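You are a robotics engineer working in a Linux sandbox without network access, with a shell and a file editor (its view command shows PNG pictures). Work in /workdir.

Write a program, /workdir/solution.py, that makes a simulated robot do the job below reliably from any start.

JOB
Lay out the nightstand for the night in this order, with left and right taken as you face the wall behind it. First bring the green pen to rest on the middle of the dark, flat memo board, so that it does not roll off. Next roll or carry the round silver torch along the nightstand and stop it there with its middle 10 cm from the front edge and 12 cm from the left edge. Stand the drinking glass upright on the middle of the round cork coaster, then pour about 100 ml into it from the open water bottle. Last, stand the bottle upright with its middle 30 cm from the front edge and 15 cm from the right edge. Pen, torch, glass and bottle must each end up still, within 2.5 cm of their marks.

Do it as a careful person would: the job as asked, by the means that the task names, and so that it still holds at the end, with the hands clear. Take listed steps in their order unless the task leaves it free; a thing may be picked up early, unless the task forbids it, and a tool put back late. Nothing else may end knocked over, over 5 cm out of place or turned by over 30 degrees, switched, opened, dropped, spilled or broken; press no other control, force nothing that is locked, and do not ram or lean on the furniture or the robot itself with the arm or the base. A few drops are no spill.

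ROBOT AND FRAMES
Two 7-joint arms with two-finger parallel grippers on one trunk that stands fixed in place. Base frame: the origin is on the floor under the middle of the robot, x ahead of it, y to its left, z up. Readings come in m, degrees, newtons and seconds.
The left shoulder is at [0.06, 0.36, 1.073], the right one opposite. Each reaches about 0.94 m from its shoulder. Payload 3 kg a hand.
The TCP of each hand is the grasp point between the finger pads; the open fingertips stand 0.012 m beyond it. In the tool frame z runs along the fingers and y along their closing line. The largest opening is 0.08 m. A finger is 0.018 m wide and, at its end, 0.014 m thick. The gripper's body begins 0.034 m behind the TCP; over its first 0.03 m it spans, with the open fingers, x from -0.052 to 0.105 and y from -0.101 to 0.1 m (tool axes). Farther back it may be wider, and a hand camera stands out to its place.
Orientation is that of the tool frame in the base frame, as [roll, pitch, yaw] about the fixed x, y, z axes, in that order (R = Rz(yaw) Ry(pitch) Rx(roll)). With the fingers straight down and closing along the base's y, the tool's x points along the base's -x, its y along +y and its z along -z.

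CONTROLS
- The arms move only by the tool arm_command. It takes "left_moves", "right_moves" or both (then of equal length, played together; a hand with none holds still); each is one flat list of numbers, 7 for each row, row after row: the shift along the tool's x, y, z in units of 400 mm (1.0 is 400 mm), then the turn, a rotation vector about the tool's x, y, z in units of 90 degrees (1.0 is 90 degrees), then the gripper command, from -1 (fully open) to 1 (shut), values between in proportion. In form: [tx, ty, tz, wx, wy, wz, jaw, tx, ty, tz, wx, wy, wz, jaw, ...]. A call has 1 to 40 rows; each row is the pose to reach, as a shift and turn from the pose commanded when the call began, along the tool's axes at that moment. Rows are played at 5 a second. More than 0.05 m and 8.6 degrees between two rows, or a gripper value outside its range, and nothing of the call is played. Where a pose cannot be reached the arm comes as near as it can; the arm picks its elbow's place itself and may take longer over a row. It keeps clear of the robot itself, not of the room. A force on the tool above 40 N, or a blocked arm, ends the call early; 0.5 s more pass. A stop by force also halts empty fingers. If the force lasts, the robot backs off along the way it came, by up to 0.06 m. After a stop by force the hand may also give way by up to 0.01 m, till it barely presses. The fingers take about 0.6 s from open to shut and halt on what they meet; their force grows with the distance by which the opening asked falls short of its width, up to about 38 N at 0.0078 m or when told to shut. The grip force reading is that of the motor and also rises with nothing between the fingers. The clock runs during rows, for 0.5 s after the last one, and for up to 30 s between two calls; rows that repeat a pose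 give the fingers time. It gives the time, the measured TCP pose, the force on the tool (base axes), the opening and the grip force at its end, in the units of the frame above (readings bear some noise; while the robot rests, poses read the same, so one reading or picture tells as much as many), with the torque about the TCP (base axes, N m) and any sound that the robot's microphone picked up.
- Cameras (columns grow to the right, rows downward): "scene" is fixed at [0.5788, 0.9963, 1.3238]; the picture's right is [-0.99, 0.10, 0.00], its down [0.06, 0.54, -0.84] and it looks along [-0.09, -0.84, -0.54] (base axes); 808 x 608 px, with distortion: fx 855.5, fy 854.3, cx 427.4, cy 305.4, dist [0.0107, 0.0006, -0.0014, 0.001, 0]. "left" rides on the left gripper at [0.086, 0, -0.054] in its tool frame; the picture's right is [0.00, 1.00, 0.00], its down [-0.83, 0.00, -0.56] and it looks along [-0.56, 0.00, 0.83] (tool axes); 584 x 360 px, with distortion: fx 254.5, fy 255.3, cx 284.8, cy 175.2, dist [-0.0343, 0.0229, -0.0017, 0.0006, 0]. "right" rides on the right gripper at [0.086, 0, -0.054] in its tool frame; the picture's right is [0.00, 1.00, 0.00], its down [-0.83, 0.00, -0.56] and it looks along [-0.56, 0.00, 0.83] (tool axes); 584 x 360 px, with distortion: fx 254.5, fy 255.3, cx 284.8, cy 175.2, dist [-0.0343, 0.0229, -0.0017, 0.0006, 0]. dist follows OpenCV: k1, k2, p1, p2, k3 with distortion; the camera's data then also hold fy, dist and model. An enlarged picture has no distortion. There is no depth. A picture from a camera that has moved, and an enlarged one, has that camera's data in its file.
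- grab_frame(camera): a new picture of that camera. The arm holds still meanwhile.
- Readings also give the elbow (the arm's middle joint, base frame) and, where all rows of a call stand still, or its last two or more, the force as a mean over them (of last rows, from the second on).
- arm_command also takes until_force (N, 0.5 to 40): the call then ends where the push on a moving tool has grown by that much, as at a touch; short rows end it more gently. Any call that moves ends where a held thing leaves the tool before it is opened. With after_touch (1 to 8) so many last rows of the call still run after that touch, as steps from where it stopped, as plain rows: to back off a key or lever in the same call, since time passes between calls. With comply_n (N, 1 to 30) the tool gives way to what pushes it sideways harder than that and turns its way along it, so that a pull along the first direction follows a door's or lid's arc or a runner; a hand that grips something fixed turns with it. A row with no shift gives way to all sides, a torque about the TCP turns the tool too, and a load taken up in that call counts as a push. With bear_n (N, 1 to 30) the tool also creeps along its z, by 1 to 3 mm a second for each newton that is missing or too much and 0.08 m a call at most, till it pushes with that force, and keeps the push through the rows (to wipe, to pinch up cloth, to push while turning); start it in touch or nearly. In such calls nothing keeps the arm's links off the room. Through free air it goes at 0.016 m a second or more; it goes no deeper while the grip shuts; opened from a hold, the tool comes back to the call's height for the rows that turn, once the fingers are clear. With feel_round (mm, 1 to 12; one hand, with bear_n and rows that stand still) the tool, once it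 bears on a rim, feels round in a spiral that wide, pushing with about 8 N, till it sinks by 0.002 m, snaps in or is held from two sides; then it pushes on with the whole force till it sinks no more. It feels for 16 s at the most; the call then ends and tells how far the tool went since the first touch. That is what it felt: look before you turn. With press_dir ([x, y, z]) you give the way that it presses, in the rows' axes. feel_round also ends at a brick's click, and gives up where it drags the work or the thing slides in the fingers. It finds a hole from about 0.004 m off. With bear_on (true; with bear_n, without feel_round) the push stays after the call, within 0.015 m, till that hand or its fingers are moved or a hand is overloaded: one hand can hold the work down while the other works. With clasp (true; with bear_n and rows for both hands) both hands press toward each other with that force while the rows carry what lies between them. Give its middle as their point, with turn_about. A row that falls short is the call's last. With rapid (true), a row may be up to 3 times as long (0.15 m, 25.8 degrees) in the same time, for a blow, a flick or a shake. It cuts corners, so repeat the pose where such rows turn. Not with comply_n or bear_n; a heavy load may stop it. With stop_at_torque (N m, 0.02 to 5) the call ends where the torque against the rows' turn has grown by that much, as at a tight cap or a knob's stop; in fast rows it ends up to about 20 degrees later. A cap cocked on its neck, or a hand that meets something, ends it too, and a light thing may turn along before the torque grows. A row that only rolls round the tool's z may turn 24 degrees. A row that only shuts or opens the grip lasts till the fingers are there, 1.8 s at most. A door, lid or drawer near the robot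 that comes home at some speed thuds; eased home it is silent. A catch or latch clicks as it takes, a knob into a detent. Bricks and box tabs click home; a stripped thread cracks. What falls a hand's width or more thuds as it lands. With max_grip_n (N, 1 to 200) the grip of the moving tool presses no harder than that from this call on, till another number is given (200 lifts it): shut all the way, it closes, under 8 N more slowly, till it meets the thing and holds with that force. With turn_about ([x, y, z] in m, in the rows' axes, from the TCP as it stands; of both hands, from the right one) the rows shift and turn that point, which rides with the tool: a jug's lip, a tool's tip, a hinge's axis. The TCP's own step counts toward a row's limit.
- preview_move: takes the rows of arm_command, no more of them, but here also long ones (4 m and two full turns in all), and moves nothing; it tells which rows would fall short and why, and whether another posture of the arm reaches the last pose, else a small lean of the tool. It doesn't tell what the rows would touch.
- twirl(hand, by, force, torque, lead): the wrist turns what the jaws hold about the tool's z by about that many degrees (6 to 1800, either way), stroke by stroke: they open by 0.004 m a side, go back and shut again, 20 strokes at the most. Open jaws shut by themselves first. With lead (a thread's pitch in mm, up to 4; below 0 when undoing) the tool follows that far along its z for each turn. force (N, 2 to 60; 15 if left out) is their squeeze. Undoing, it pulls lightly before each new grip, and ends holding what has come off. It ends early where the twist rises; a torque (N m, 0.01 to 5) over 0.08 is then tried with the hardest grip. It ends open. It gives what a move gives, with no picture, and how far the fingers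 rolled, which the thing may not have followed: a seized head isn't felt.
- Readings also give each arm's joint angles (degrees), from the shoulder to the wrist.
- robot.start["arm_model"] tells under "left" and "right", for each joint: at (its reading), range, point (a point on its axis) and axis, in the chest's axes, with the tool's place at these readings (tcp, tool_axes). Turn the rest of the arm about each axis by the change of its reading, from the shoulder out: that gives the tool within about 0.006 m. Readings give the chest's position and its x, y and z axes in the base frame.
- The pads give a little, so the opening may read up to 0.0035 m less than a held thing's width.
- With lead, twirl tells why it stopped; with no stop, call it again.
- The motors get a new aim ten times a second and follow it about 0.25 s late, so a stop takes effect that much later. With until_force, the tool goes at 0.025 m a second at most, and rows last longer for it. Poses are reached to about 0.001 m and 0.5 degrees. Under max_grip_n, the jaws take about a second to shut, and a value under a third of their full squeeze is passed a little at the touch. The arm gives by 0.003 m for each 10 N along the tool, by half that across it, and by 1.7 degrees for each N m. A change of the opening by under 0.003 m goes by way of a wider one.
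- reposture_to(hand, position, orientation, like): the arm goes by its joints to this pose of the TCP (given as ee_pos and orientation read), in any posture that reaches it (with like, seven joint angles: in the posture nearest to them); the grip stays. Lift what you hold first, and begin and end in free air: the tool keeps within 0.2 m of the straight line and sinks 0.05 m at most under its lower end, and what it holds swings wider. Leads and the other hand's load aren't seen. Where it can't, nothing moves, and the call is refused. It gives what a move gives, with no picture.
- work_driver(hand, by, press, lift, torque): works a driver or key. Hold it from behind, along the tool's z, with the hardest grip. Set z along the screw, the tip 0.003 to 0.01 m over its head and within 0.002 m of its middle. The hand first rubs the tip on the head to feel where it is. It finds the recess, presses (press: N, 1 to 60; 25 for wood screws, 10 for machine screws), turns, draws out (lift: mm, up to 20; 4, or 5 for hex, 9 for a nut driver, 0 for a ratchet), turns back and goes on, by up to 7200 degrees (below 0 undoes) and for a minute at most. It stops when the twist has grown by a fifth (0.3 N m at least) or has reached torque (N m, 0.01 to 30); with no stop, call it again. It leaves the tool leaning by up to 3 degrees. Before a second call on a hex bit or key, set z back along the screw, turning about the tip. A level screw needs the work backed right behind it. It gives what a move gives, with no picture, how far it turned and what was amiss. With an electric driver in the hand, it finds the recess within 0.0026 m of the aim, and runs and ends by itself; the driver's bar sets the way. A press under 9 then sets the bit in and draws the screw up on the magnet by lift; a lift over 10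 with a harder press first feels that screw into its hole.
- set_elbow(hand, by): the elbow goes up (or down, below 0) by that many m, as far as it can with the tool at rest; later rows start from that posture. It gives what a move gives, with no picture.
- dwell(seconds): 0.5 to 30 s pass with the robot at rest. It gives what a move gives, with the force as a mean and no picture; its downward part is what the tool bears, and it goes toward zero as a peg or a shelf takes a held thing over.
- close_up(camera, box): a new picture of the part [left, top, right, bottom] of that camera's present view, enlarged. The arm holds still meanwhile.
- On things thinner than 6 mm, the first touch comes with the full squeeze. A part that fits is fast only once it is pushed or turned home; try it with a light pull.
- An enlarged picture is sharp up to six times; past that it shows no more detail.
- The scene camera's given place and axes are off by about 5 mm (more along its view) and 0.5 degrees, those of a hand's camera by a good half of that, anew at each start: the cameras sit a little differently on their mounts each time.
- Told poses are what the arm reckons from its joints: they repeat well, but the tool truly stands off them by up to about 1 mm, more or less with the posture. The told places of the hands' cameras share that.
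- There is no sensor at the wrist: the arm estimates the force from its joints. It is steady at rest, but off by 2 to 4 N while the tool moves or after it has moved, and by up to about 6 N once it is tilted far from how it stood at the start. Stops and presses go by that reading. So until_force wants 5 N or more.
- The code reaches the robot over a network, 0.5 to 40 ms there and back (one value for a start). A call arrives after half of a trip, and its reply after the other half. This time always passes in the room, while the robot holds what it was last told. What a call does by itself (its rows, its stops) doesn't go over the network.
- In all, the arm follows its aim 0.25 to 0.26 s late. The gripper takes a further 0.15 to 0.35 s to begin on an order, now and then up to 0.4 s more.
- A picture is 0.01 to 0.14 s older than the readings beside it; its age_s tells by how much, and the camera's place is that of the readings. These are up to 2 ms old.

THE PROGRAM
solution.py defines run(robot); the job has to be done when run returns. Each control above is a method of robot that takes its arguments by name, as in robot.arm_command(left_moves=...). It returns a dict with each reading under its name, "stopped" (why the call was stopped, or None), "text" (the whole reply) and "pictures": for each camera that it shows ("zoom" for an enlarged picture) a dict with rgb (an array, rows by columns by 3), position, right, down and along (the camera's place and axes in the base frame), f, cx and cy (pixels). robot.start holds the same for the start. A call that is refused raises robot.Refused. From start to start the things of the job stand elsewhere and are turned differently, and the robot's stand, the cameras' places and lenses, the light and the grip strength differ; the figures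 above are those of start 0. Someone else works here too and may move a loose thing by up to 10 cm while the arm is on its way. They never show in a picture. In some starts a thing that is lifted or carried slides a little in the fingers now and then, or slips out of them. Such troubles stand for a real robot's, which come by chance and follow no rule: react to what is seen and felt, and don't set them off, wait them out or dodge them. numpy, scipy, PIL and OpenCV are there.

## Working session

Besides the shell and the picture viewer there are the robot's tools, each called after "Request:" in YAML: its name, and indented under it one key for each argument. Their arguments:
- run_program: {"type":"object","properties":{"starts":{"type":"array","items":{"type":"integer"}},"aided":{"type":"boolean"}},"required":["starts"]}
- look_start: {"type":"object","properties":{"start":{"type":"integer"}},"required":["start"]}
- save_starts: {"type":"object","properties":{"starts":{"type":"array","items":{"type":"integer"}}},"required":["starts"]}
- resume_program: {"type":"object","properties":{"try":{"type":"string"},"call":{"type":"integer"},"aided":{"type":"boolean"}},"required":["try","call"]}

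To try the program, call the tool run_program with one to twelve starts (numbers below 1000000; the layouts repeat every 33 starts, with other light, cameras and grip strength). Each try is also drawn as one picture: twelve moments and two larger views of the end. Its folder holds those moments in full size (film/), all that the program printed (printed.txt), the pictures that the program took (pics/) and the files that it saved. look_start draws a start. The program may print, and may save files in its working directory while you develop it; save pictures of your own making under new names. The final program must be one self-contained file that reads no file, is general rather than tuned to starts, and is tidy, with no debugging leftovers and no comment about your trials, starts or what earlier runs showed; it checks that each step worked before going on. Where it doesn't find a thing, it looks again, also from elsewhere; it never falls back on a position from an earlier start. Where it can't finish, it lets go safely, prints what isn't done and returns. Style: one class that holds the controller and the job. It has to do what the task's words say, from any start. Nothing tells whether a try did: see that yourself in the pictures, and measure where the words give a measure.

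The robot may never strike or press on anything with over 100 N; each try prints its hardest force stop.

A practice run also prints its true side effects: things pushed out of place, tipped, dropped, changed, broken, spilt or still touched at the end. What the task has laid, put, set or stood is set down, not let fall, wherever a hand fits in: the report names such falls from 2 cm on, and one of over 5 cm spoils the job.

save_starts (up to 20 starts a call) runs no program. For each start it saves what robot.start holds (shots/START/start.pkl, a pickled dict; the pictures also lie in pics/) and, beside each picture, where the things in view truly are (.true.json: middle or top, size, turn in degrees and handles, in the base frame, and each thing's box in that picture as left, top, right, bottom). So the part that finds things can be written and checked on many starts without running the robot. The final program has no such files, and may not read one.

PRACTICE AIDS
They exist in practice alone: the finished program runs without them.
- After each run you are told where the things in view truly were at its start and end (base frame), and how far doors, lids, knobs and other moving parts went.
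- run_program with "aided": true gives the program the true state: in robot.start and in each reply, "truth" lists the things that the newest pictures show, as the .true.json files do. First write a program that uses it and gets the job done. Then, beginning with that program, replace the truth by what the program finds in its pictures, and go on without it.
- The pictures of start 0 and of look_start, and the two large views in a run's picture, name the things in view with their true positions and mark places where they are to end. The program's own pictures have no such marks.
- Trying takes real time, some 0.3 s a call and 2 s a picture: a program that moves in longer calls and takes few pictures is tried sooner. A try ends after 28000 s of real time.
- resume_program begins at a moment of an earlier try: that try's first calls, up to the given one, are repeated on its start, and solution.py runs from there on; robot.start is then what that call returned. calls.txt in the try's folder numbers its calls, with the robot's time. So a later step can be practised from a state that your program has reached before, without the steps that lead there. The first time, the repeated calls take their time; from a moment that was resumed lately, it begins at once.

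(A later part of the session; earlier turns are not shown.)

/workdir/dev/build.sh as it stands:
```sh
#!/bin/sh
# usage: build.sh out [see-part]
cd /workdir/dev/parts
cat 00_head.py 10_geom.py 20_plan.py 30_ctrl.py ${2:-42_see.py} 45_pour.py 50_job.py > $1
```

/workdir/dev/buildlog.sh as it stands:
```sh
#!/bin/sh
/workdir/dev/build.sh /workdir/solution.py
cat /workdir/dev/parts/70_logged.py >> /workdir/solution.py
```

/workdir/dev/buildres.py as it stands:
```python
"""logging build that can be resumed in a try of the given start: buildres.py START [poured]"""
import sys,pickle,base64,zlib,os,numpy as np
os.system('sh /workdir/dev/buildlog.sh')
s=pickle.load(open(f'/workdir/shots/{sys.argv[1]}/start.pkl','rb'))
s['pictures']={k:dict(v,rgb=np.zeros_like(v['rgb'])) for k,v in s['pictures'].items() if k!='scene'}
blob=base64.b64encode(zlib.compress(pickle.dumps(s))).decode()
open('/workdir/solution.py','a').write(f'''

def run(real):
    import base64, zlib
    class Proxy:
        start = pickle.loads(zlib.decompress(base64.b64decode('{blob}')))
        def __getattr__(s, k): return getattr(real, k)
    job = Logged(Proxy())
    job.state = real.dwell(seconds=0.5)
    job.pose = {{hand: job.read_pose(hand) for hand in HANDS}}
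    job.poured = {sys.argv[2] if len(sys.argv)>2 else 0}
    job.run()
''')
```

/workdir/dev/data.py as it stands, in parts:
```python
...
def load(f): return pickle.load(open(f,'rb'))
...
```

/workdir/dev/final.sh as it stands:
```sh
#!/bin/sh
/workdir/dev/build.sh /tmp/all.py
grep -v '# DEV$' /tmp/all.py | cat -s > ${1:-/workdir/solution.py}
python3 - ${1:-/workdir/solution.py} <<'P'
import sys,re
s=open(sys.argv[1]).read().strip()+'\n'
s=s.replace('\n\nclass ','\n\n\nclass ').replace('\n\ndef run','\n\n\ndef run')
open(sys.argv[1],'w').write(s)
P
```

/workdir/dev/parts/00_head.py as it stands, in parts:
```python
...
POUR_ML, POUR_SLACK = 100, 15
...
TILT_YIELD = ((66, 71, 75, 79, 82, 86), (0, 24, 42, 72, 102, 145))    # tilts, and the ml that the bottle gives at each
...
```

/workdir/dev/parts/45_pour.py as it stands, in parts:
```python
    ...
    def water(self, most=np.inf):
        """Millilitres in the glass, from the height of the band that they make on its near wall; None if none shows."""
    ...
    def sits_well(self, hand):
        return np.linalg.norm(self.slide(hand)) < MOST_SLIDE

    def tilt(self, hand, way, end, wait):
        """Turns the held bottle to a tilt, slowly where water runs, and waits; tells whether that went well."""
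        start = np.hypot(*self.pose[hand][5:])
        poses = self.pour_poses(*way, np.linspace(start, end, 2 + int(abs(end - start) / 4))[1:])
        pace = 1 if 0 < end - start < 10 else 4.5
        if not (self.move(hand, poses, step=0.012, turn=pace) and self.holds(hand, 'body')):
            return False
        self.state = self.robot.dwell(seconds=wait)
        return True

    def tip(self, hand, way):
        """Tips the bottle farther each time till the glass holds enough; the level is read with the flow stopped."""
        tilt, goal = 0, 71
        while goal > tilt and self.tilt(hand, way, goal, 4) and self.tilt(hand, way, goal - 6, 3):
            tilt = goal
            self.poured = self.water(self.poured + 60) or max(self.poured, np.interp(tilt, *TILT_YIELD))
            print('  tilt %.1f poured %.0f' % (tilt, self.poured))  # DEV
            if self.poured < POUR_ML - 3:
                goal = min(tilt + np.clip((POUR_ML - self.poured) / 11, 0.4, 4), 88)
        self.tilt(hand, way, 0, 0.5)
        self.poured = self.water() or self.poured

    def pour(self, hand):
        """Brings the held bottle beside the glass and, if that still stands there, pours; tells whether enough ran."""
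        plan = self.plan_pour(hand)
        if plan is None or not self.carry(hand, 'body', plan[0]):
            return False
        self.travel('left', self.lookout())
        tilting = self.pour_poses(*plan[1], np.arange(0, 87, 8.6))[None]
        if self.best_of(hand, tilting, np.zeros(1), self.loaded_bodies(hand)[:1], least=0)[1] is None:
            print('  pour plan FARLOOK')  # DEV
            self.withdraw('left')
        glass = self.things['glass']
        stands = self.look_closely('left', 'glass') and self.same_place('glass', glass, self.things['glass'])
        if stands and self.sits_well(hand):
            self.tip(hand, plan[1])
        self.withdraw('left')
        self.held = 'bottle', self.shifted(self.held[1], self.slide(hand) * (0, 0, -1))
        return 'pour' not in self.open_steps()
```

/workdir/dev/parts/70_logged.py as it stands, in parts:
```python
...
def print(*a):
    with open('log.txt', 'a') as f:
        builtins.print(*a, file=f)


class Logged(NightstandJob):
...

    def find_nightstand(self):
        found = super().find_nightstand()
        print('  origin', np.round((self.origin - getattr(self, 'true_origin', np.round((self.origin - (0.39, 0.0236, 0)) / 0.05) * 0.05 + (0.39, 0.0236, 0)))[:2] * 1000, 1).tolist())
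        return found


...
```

```bash
cd /workdir && R=runs/028_start314; sed -n 62,90p $R/calls.txt | cut -c1-200; python3 - <<'P'
import pickle,cv2,numpy as np
R='/workdir/runs/028_start314/'
ims=[]
for f in ['p022_survey_right','p026_still_torch_left','p027_survey_left','p028_survey_right','p033_set_down_left']:
    d=pickle.load(open(R+f+'.pkl','rb'))
    print(f,[ (t['name'],t.get('centre',t.get('top')),t.get('yaw'),t.get('tilt'),t.get('foot_top_z')) for t in d['truth'] if t['name'] in('torch','pen','water bottle','tumbler')], d['origin'], d['pose']['left'].round(3))
    im=d['pic']['rgb'][...,::-1]; ims.append(cv2.resize(im,(640,400)))
ims.append(cv2.resize(cv2.imread(R+'film/05_111s.png'),(640,400)))
cv2.imwrite('/workdir/dev/m1.png',np.vstack([np.hstack(ims[k:k+2]) for k in (0,2,4)]))
P
```

```text
62 107.6 s close_up
63 109.2 s arm_command
64 109.2 s close_up
65 111.0 s arm_command
66 111.0 s close_up
67 112.6 s arm_command
68 114.3 s arm_command
69 116.0 s arm_command
70 118.3 s arm_command
71 121.1 s arm_command
72 121.1 s close_up
73 121.2 s close_up
74 132.7 s arm_command
75 132.7 s close_up
76 134.0 s arm_command
77 135.6 s arm_command
78 135.6 s close_up
79 137.2 s arm_command
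80 137.2 s close_up
81 139.0 s arm_command
82 139.0 s close_up
83 140.6 s arm_command
84 142.3 s arm_command
85 144.0 s arm_command
86 144.0 s close_up
87 147.2 s arm_command
88 147.9 s arm_command
89 149.4 s arm_command
90 151.8 s arm_command
p022_survey_right [('pen', [0.505, -0.109, 0.562], -51.0, 0, [0.557, 0.568]), ('torch', [0.494, 0.104, 0.572], -90.0, 0, [0.55, 0.594]), ('tumbler', [0.702, -0.021, 0.596], -96.0, 0, [0.55, 0.642]), ('water bottle', [0.694, 0.089, 0.637], -105.0, 0, [0.55, 0.725])] [0.38908187 0.07549774 0.        ] [  0.479   0.375   0.99  -10.      0.    -20.      0.   ]
p026_still_torch_left [('pen', [0.505, -0.109, 0.562], -51.0, 0, [0.557, 0.568]), ('torch', [0.494, 0.104, 0.572], -90.0, 0, [0.55, 0.594]), ('tumbler', [0.702, -0.021, 0.596], -96.0, 0, [0.55, 0.642]), ('water bottle', [0.694, 0.089, 0.637], -105.0, 0, [0.55, 0.725])] [0.38908187 0.07549774 0.        ] [  0.493   0.125   0.568 -89.181   0.      6.      0.   ]
p027_survey_left [('pen', [0.505, -0.109, 0.562], -51.0, 0, [0.557, 0.568]), ('torch', [0.507, 0.151, 0.571], -85.0, 36, [0.539, 0.603]), ('tumbler', [0.702, -0.021, 0.596], -96.0, 0, [0.55, 0.642]), ('water bottle', [0.694, 0.089, 0.637], -105.0, 0, [0.55, 0.725])] [0.38908187 0.07549774 0.        ] [  0.479   0.375   0.99  -10.      0.    -20.      0.   ]
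p028_survey_right [('pen', [0.505, -0.109, 0.562], -51.0, 0, [0.557, 0.568]), ('torch', [0.507, 0.151, 0.571], -85.0, 36, [0.539, 0.603]), ('tumbler', [0.702, -0.021, 0.596], -96.0, 0, [0.55, 0.642]), ('water bottle', [0.694, 0.089, 0.637], -105.0, 0, [0.55, 0.725])] [0.38908187 0.07549774 0.        ] [  0.479   0.375   0.99  -10.      0.    -20.      0.   ]
p033_set_down_left [('pen', [0.505, -0.109, 0.562], -51.0, 0, [0.557, 0.568]), ('torch', [0.491, 0.23, 0.593], -63.0, 37, [0.561, 0.625]), ('tumbler', [0.702, -0.021, 0.596], -96.0, 0, [0.55, 0.642]), ('water bottle', [0.694, 0.089, 0.637], -105.0, 0, [0.55, 0.725])] [0.38908187 0.07549774 0.        ] [  0.479   0.249   0.589 -60.      0.      6.      0.   ]
```

View /workdir/dev/m1.png

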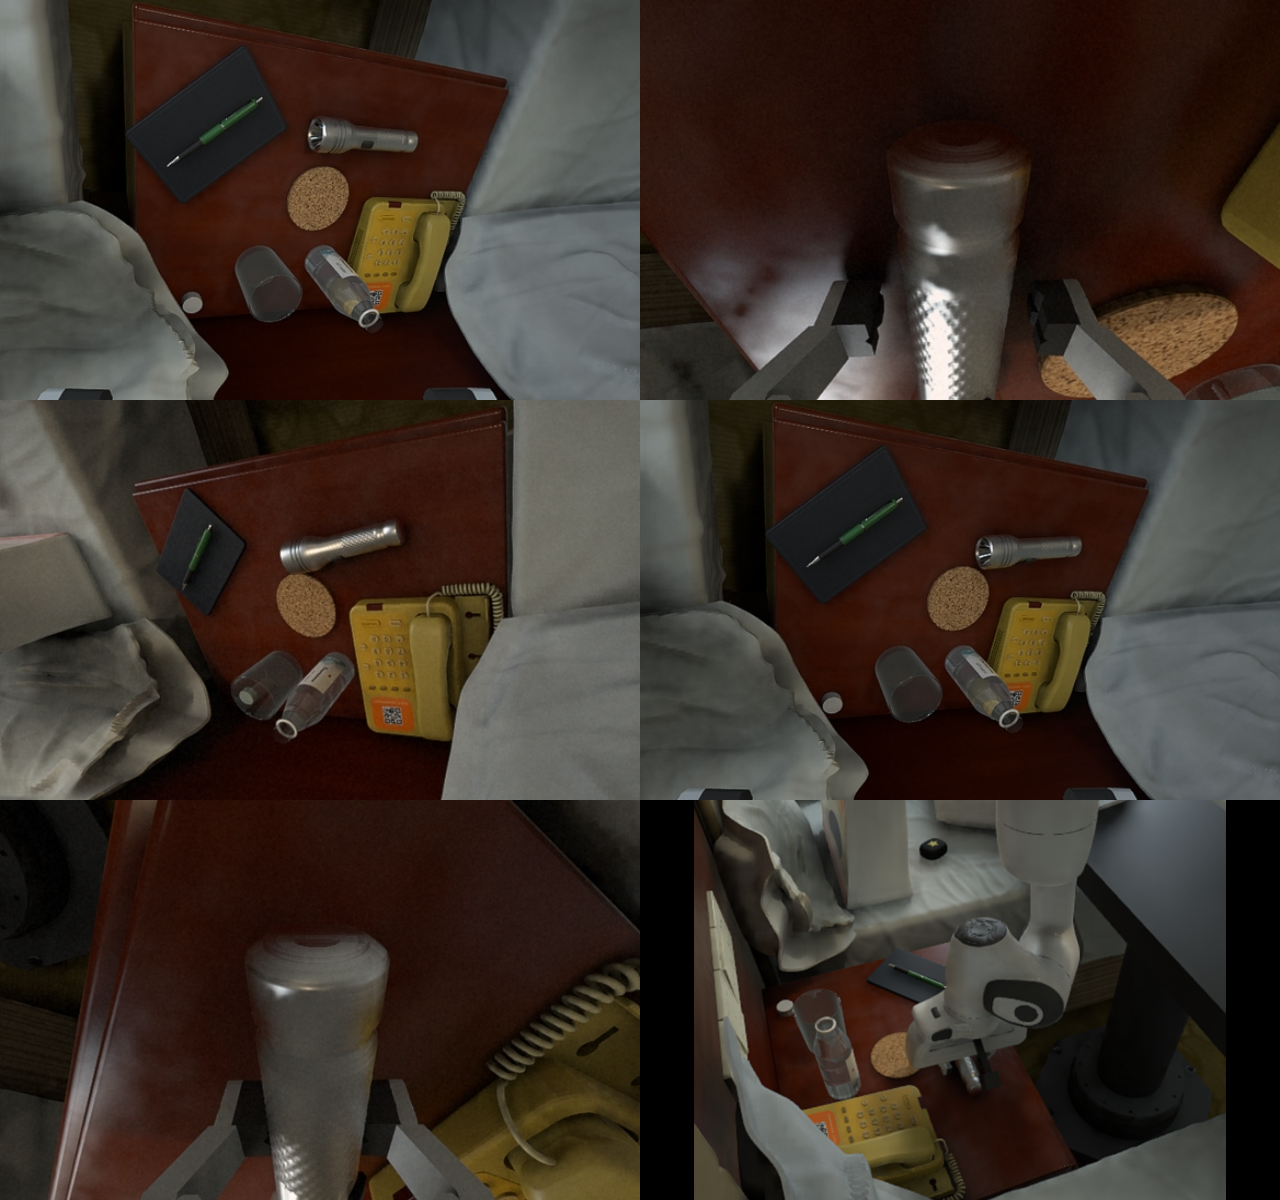

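```bash
cd /workdir && cp -r dev/parts dev/parts_v6 && python3 - <<'P'
p='/workdir/dev/parts/45_pour.py'
s=open(p).read()
old=s[s.index('    def tip(self, hand, way):'):s.index('    def pour(self, hand):')]
new='''    def tip(self, hand, way):
        """Tips the bottle farther each time till the glass holds enough; the level is read with the flow stopped."""
        if not (self.tilt(hand, way, 45, 0.5) and self.sits_well(hand)):
            self.tilt(hand, way, 0, 0.5)
            return
        tilt, goal = 0, 71
        while goal > tilt and self.tilt(hand, way, goal, 4) and self.tilt(hand, way, goal - 6, 3):
            tilt = goal
            self.poured = self.water(self.poured + 60) or max(self.poured, np.interp(tilt, *TILT_YIELD))
            print('  tilt %.1f poured %.0f' % (tilt, self.poured))  # DEV
            if self.poured < POUR_ML - 3:
                goal = min(tilt + np.clip((POUR_ML - self.poured) / 11, 0.4, 4), 88)
        self.tilt(hand, way, 0, 0.5)
        self.poured = self.water() or self.poured

'''
s=s.replace(old,new)
s=s.replace('''        """Brings the held bottle beside the glass and, if that still stands there, pours; tells whether enough ran."""''','''        """Brings the held bottle beside the glass and pours, if the glass still stands there and the bottle has not
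        slid in the fingers; tells whether enough ran."""''')
open(p,'w').write(s)
p='/workdir/dev/parts/70_logged.py'
s=open(p).read()
old=s[s.index('    def tilt(self'):s.index('    def find_nightstand')]
open(p,'w').write(s.replace(old,''))
P
ls shots | tr '\n' ' '; sed -n 108,135p runs/025_start50012/calls.txt; cat dev/probe.py
```

```text
0 1 10 11 12 13 14 15 16 17 18 19 2 20 21 22 23 24 25 26 27 28 29 3 30 31 32 33 34 35 36 37 38 39 4 5 50016 6 7 8 9 108 178.6 s arm_command
109 180.1 s arm_command
110 182.4 s arm_command
111 185.7 s arm_command
112 185.7 s close_up
113 185.8 s close_up
114 197.4 s arm_command
115 197.4 s close_up
116 198.5 s arm_command
117 199.6 s arm_command
118 199.6 s close_up
119 201.0 s arm_command
120 201.0 s close_up
121 202.8 s arm_command
122 202.8 s close_up
123 204.6 s arm_command
124 207.4 s arm_command
125 209.9 s arm_command
126 212.7 s arm_command
127 212.7 s close_up
128 216.9 s arm_command
129 221.5 s dwell
130 222.5 s arm_command
131 226.0 s dwell
132 226.0 s close_up
133 227.1 s arm_command
134 231.6 s dwell
135 232.6 s arm_command
import numpy as np, pickle
from scipy.spatial.transform import Rotation
def run(robot):
    s=robot.start
    R=Rotation.from_euler('xyz',s['right_orientation'],degrees=True).as_matrix()
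    print(s['right_ee_pos'],s['right_orientation'],s['right_gripper_width'],s['right_grasp_force'],s['right_contact_force'],s['right_torque'])
    for cam in ('right','left'):
        r=robot.close_up(camera=cam,box=[0,0,584,360])
        pickle.dump(dict(pic=r['pictures']['zoom'],truth=r.get('truth'),state={k:v for k,v in s.items() if k!='pictures'}),open(cam+'.pkl','wb'))
        for t in r.get('truth') or []:
            if t['name']=='water bottle' and cam=='right': print(t,((np.array(t['centre'])-s['right_ee_pos'])@R*1000).round())
```

Request:
save_starts:
  starts: [50012]

```text
shots/50012: start.pkl, pics/000_scene.true.json, pics/000_right.true.json, pics/000_left.true.json
```

```bash
cd /workdir && python3 dev/buildres.py 50012 && python3 -c "import ast;ast.parse(open('solution.py').read())"; ls runs | tail -12
```

```text
025_start50015
025_start50018
025_start50021
025_start50024
025_start50027
026_start50012
027_start50012
028_start300
028_start304
028_start307
028_start311
028_start314
```

Request:
resume_program:
  try: "025_start50012"
  call: 113
  aided: true

```text
start 50012: the program ran to its end; ended at 356 s after 99 calls; force stops 0; side effects: none; picture: runs/030_start50012/film.png
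truly, at the start (base frame, m): pen middle [0.413, 0.189, 0.555], turned -90.0 degrees; memo board middle [0.507, -0.11, 0.554], turned 40.0 degrees; torch middle [0.494, 0.104, 0.572], turned -90.0 degrees; nightstand top top [0.59, 0.077, 0.55], turned -90.0 degrees; tumbler middle [0.702, -0.021, 0.596], turned -96.0 degrees; coaster middle [0.59, 0.06, 0.553], turned -90.0 degrees; water bottle middle [0.694, 0.089, 0.637], turned -105.0 degrees; near pillow middle [0.713, -0.493, 0.695]; do-not-disturb switch middle [0.792, 0.246, 0.823], turned to -3.5 degrees (shut -4.0, open 4.0); make-up-room switch middle [0.792, 0.212, 0.823], turned to -3.5 degrees (shut -4.0, open 4.0); tote bag middle [0.486, -0.538, 0.724]; master switch middle [0.792, 0.057, 0.823], turned to 3.5 degrees (shut -4.0, open 4.0); left lamp switch middle [0.792, 0.16, 0.823], turned to -3.5 degrees (shut -4.0, open 4.0); right lamp switch middle [0.792, 0.126, 0.823], turned to -3.5 degrees (shut -4.0, open 4.0); lid middle [0.76, -0.12, 0.557], turned -90.0 degrees; telephone handset middle [0.681, 0.261, 0.602], turned -90.0 degrees
truly, at the end (base frame, m): pen middle [0.506, -0.109, 0.562], turned -50.0 degrees; memo board middle [0.507, -0.11, 0.554], turned 40.0 degrees; torch middle [0.493, 0.233, 0.571], turned -78.0 degrees; nightstand top top [0.59, 0.077, 0.55], turned -90.0 degrees; tumbler middle [0.589, 0.062, 0.602], turned -74.0 degrees; coaster middle [0.587, 0.064, 0.553], turned -90.0 degrees; water bottle middle [0.69, -0.05, 0.637], turned -83.0 degrees; do-not-disturb switch middle [0.792, 0.246, 0.823], turned to -3.5 degrees (shut -4.0, open 4.0); make-up-room switch middle [0.792, 0.212, 0.823], turned to -3.5 degrees (shut -4.0, open 4.0); left lamp switch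 middle [0.792, 0.16, 0.823], turned to -3.5 degrees (shut -4.0, open 4.0); right lamp switch middle [0.792, 0.126, 0.823], turned to -3.5 degrees (shut -4.0, open 4.0); tote bag middle [0.486, -0.538, 0.724]; master switch middle [0.792, 0.057, 0.823], turned to 3.5 degrees (shut -4.0, open 4.0); left pillow middle [0.684, 0.658, 0.721]
truly, parts that move: do-not-disturb switch turns from -4 (shut) to 4 (open) degrees: -3.5 at the start, -3.5 to -3.5 on the way, -3.5 at the end; make-up-room switch turns from -4 (shut) to 4 (open) degrees: -3.5 at the start, -3.5 to -3.5 on the way, -3.5 at the end; master switch turns from -4 (shut) to 4 (open) degrees: 3.5 at the start, 3.5 to 3.5 on the way, 3.5 at the end; left lamp switch turns from -4 (shut) to 4 (open) degrees: -3.5 at the start, -3.5 to -3.5 on the way, -3.5 at the end; right lamp switch turns from -4 (shut) to 4 (open) degrees: -3.5 at the start, -3.5 to -3.5 on the way, -3.5 at the end; telephone redial key slides from 0 (shut) to 2 (open) mm: -0 at the start, -0 to -0 on the way, -0 at the end; telephone key star slides from 0 (shut) to 2 (open) mm: -0 at the start, -0 to -0 on the way, -0 at the end; telephone speaker key slides from 0 (shut) to 2 (open) mm: -0 at the start, -0 to -0 on the way, -0 at the end
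```

```bash
cd /workdir && python3 dev/lg.py 030_start50012; cat runs/030_start50012/printed.txt
```

```text
## 030_start50012
 cal0.64 cal0.6 {origin [-0.3, -0.1]}
t=207 pour Rbody4 N(bot 1,-1,0 q97) Rbody2 s97 s33 s31 g55.1 c13 P[174,50]g10e27v20 ih[-29,1,21] N(gla 0,0,0 q51) C[1,1,-24].91 C[1,1,-24].90 c11 low-1 T e1/53.4
t=250 pour Rbody4 N(bot 1,0,0 q98) Rbody2 s98 s32 s30 g55.3 c13 P[174,58]g10e29v20 ih[-9,1,8] N(gla 0,0,0 q56) C[0,0,-2].79 C[0,0,0].60 w23/46/6@71.0 w40/50/9@75.0 w69/46/9@79.0 w99/47/9@81.8 w98/63/7 C[-2,0,-2].87 c12 low2 T e0/54.6 RP
t=356 END {Done; the glass holds about 98 ml.}
```

```bash
cd /workdir && sh dev/final.sh && awk 'length>120' solution.py; wc -l solution.py; grep -n "DEV\|pickle\|open(\|truth" solution.py; python3 -c "
import ast;ast.parse(open('solution.py').read())
import importlib.util as u; s=u.spec_from_file_location('s','solution.py'); m=u.module_from_spec(s); s.loader.exec_module(m); print('ok')"; cp solution.py dev/final_v4.py; diff dev/final_v3.py solution.py
```

```text
1207 solution.py
ok
37a38,40
> COLLAR = [(radius, 0, 0.1595) for radius in (0.0108, 0.0138, 0.0166)]    # within, on and beside its light ring
> COLLAR_SHOWS = 0.4
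> MOST_SLIDE = 0.008    # a bottle that has slid farther in the fingers is gripped anew before it pours
973a977,991
>     def slide(self, hand):
>         """How the held bottle is seen to have shifted in the fingers, by the light collar below the hand's camera."""
>         name, grasp = self.held
>         view, (place, turn) = self.view(hand), self.measured(hand)
>         back = self.rotation(grasp) @ turn.T
>         view = dict(view, place=grasp[:3] + back @ (view['place'] - place), axes=view['axes'] @ back.T)
>         shifts = self.spun(np.mgrid[-15:16, -5:6, -44:7:2].reshape(3, -1).T / 1000, grasp[3])
>         rings = self.things[name][:3] + self.spun(np.array(COLLAR)[:, None, None], np.arange(0, 360, 10))
>         within, on, beside = self.sample(view, 'dark', self.project(view, rings + shifts[:, None])[0])
>         scores = np.nan_to_num(np.minimum(within, beside) - on).clip(-1, 1).mean(1)
>         return shifts[scores.argmax()] * (scores.max() > COLLAR_SHOWS)
> 
>     def sits_well(self, hand):
>         return np.linalg.norm(self.slide(hand)) < MOST_SLIDE
> 
985a1004,1006
>         if not (self.tilt(hand, way, 45, 0.5) and self.sits_well(hand)):
>             self.tilt(hand, way, 0, 0.5)
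>             return
996c1017,1018
<         """Brings the held bottle beside the glass and, if that still stands there, pours; tells whether enough ran."""
---
>         """Brings the held bottle beside the glass and pours, if the glass still stands there and the bottle has not
>         slid in the fingers; tells whether enough ran."""
1005c1027,1028
<         if self.look_closely('left', 'glass') and self.same_place('glass', glass, self.things['glass']):
---
>         stands = self.look_closely('left', 'glass') and self.same_place('glass', glass, self.things['glass'])
>         if stands and self.sits_well(hand):
1007a1031
>         self.held = 'bottle', self.shifted(self.held[1], self.slide(hand) * (0, 0, -1))
```

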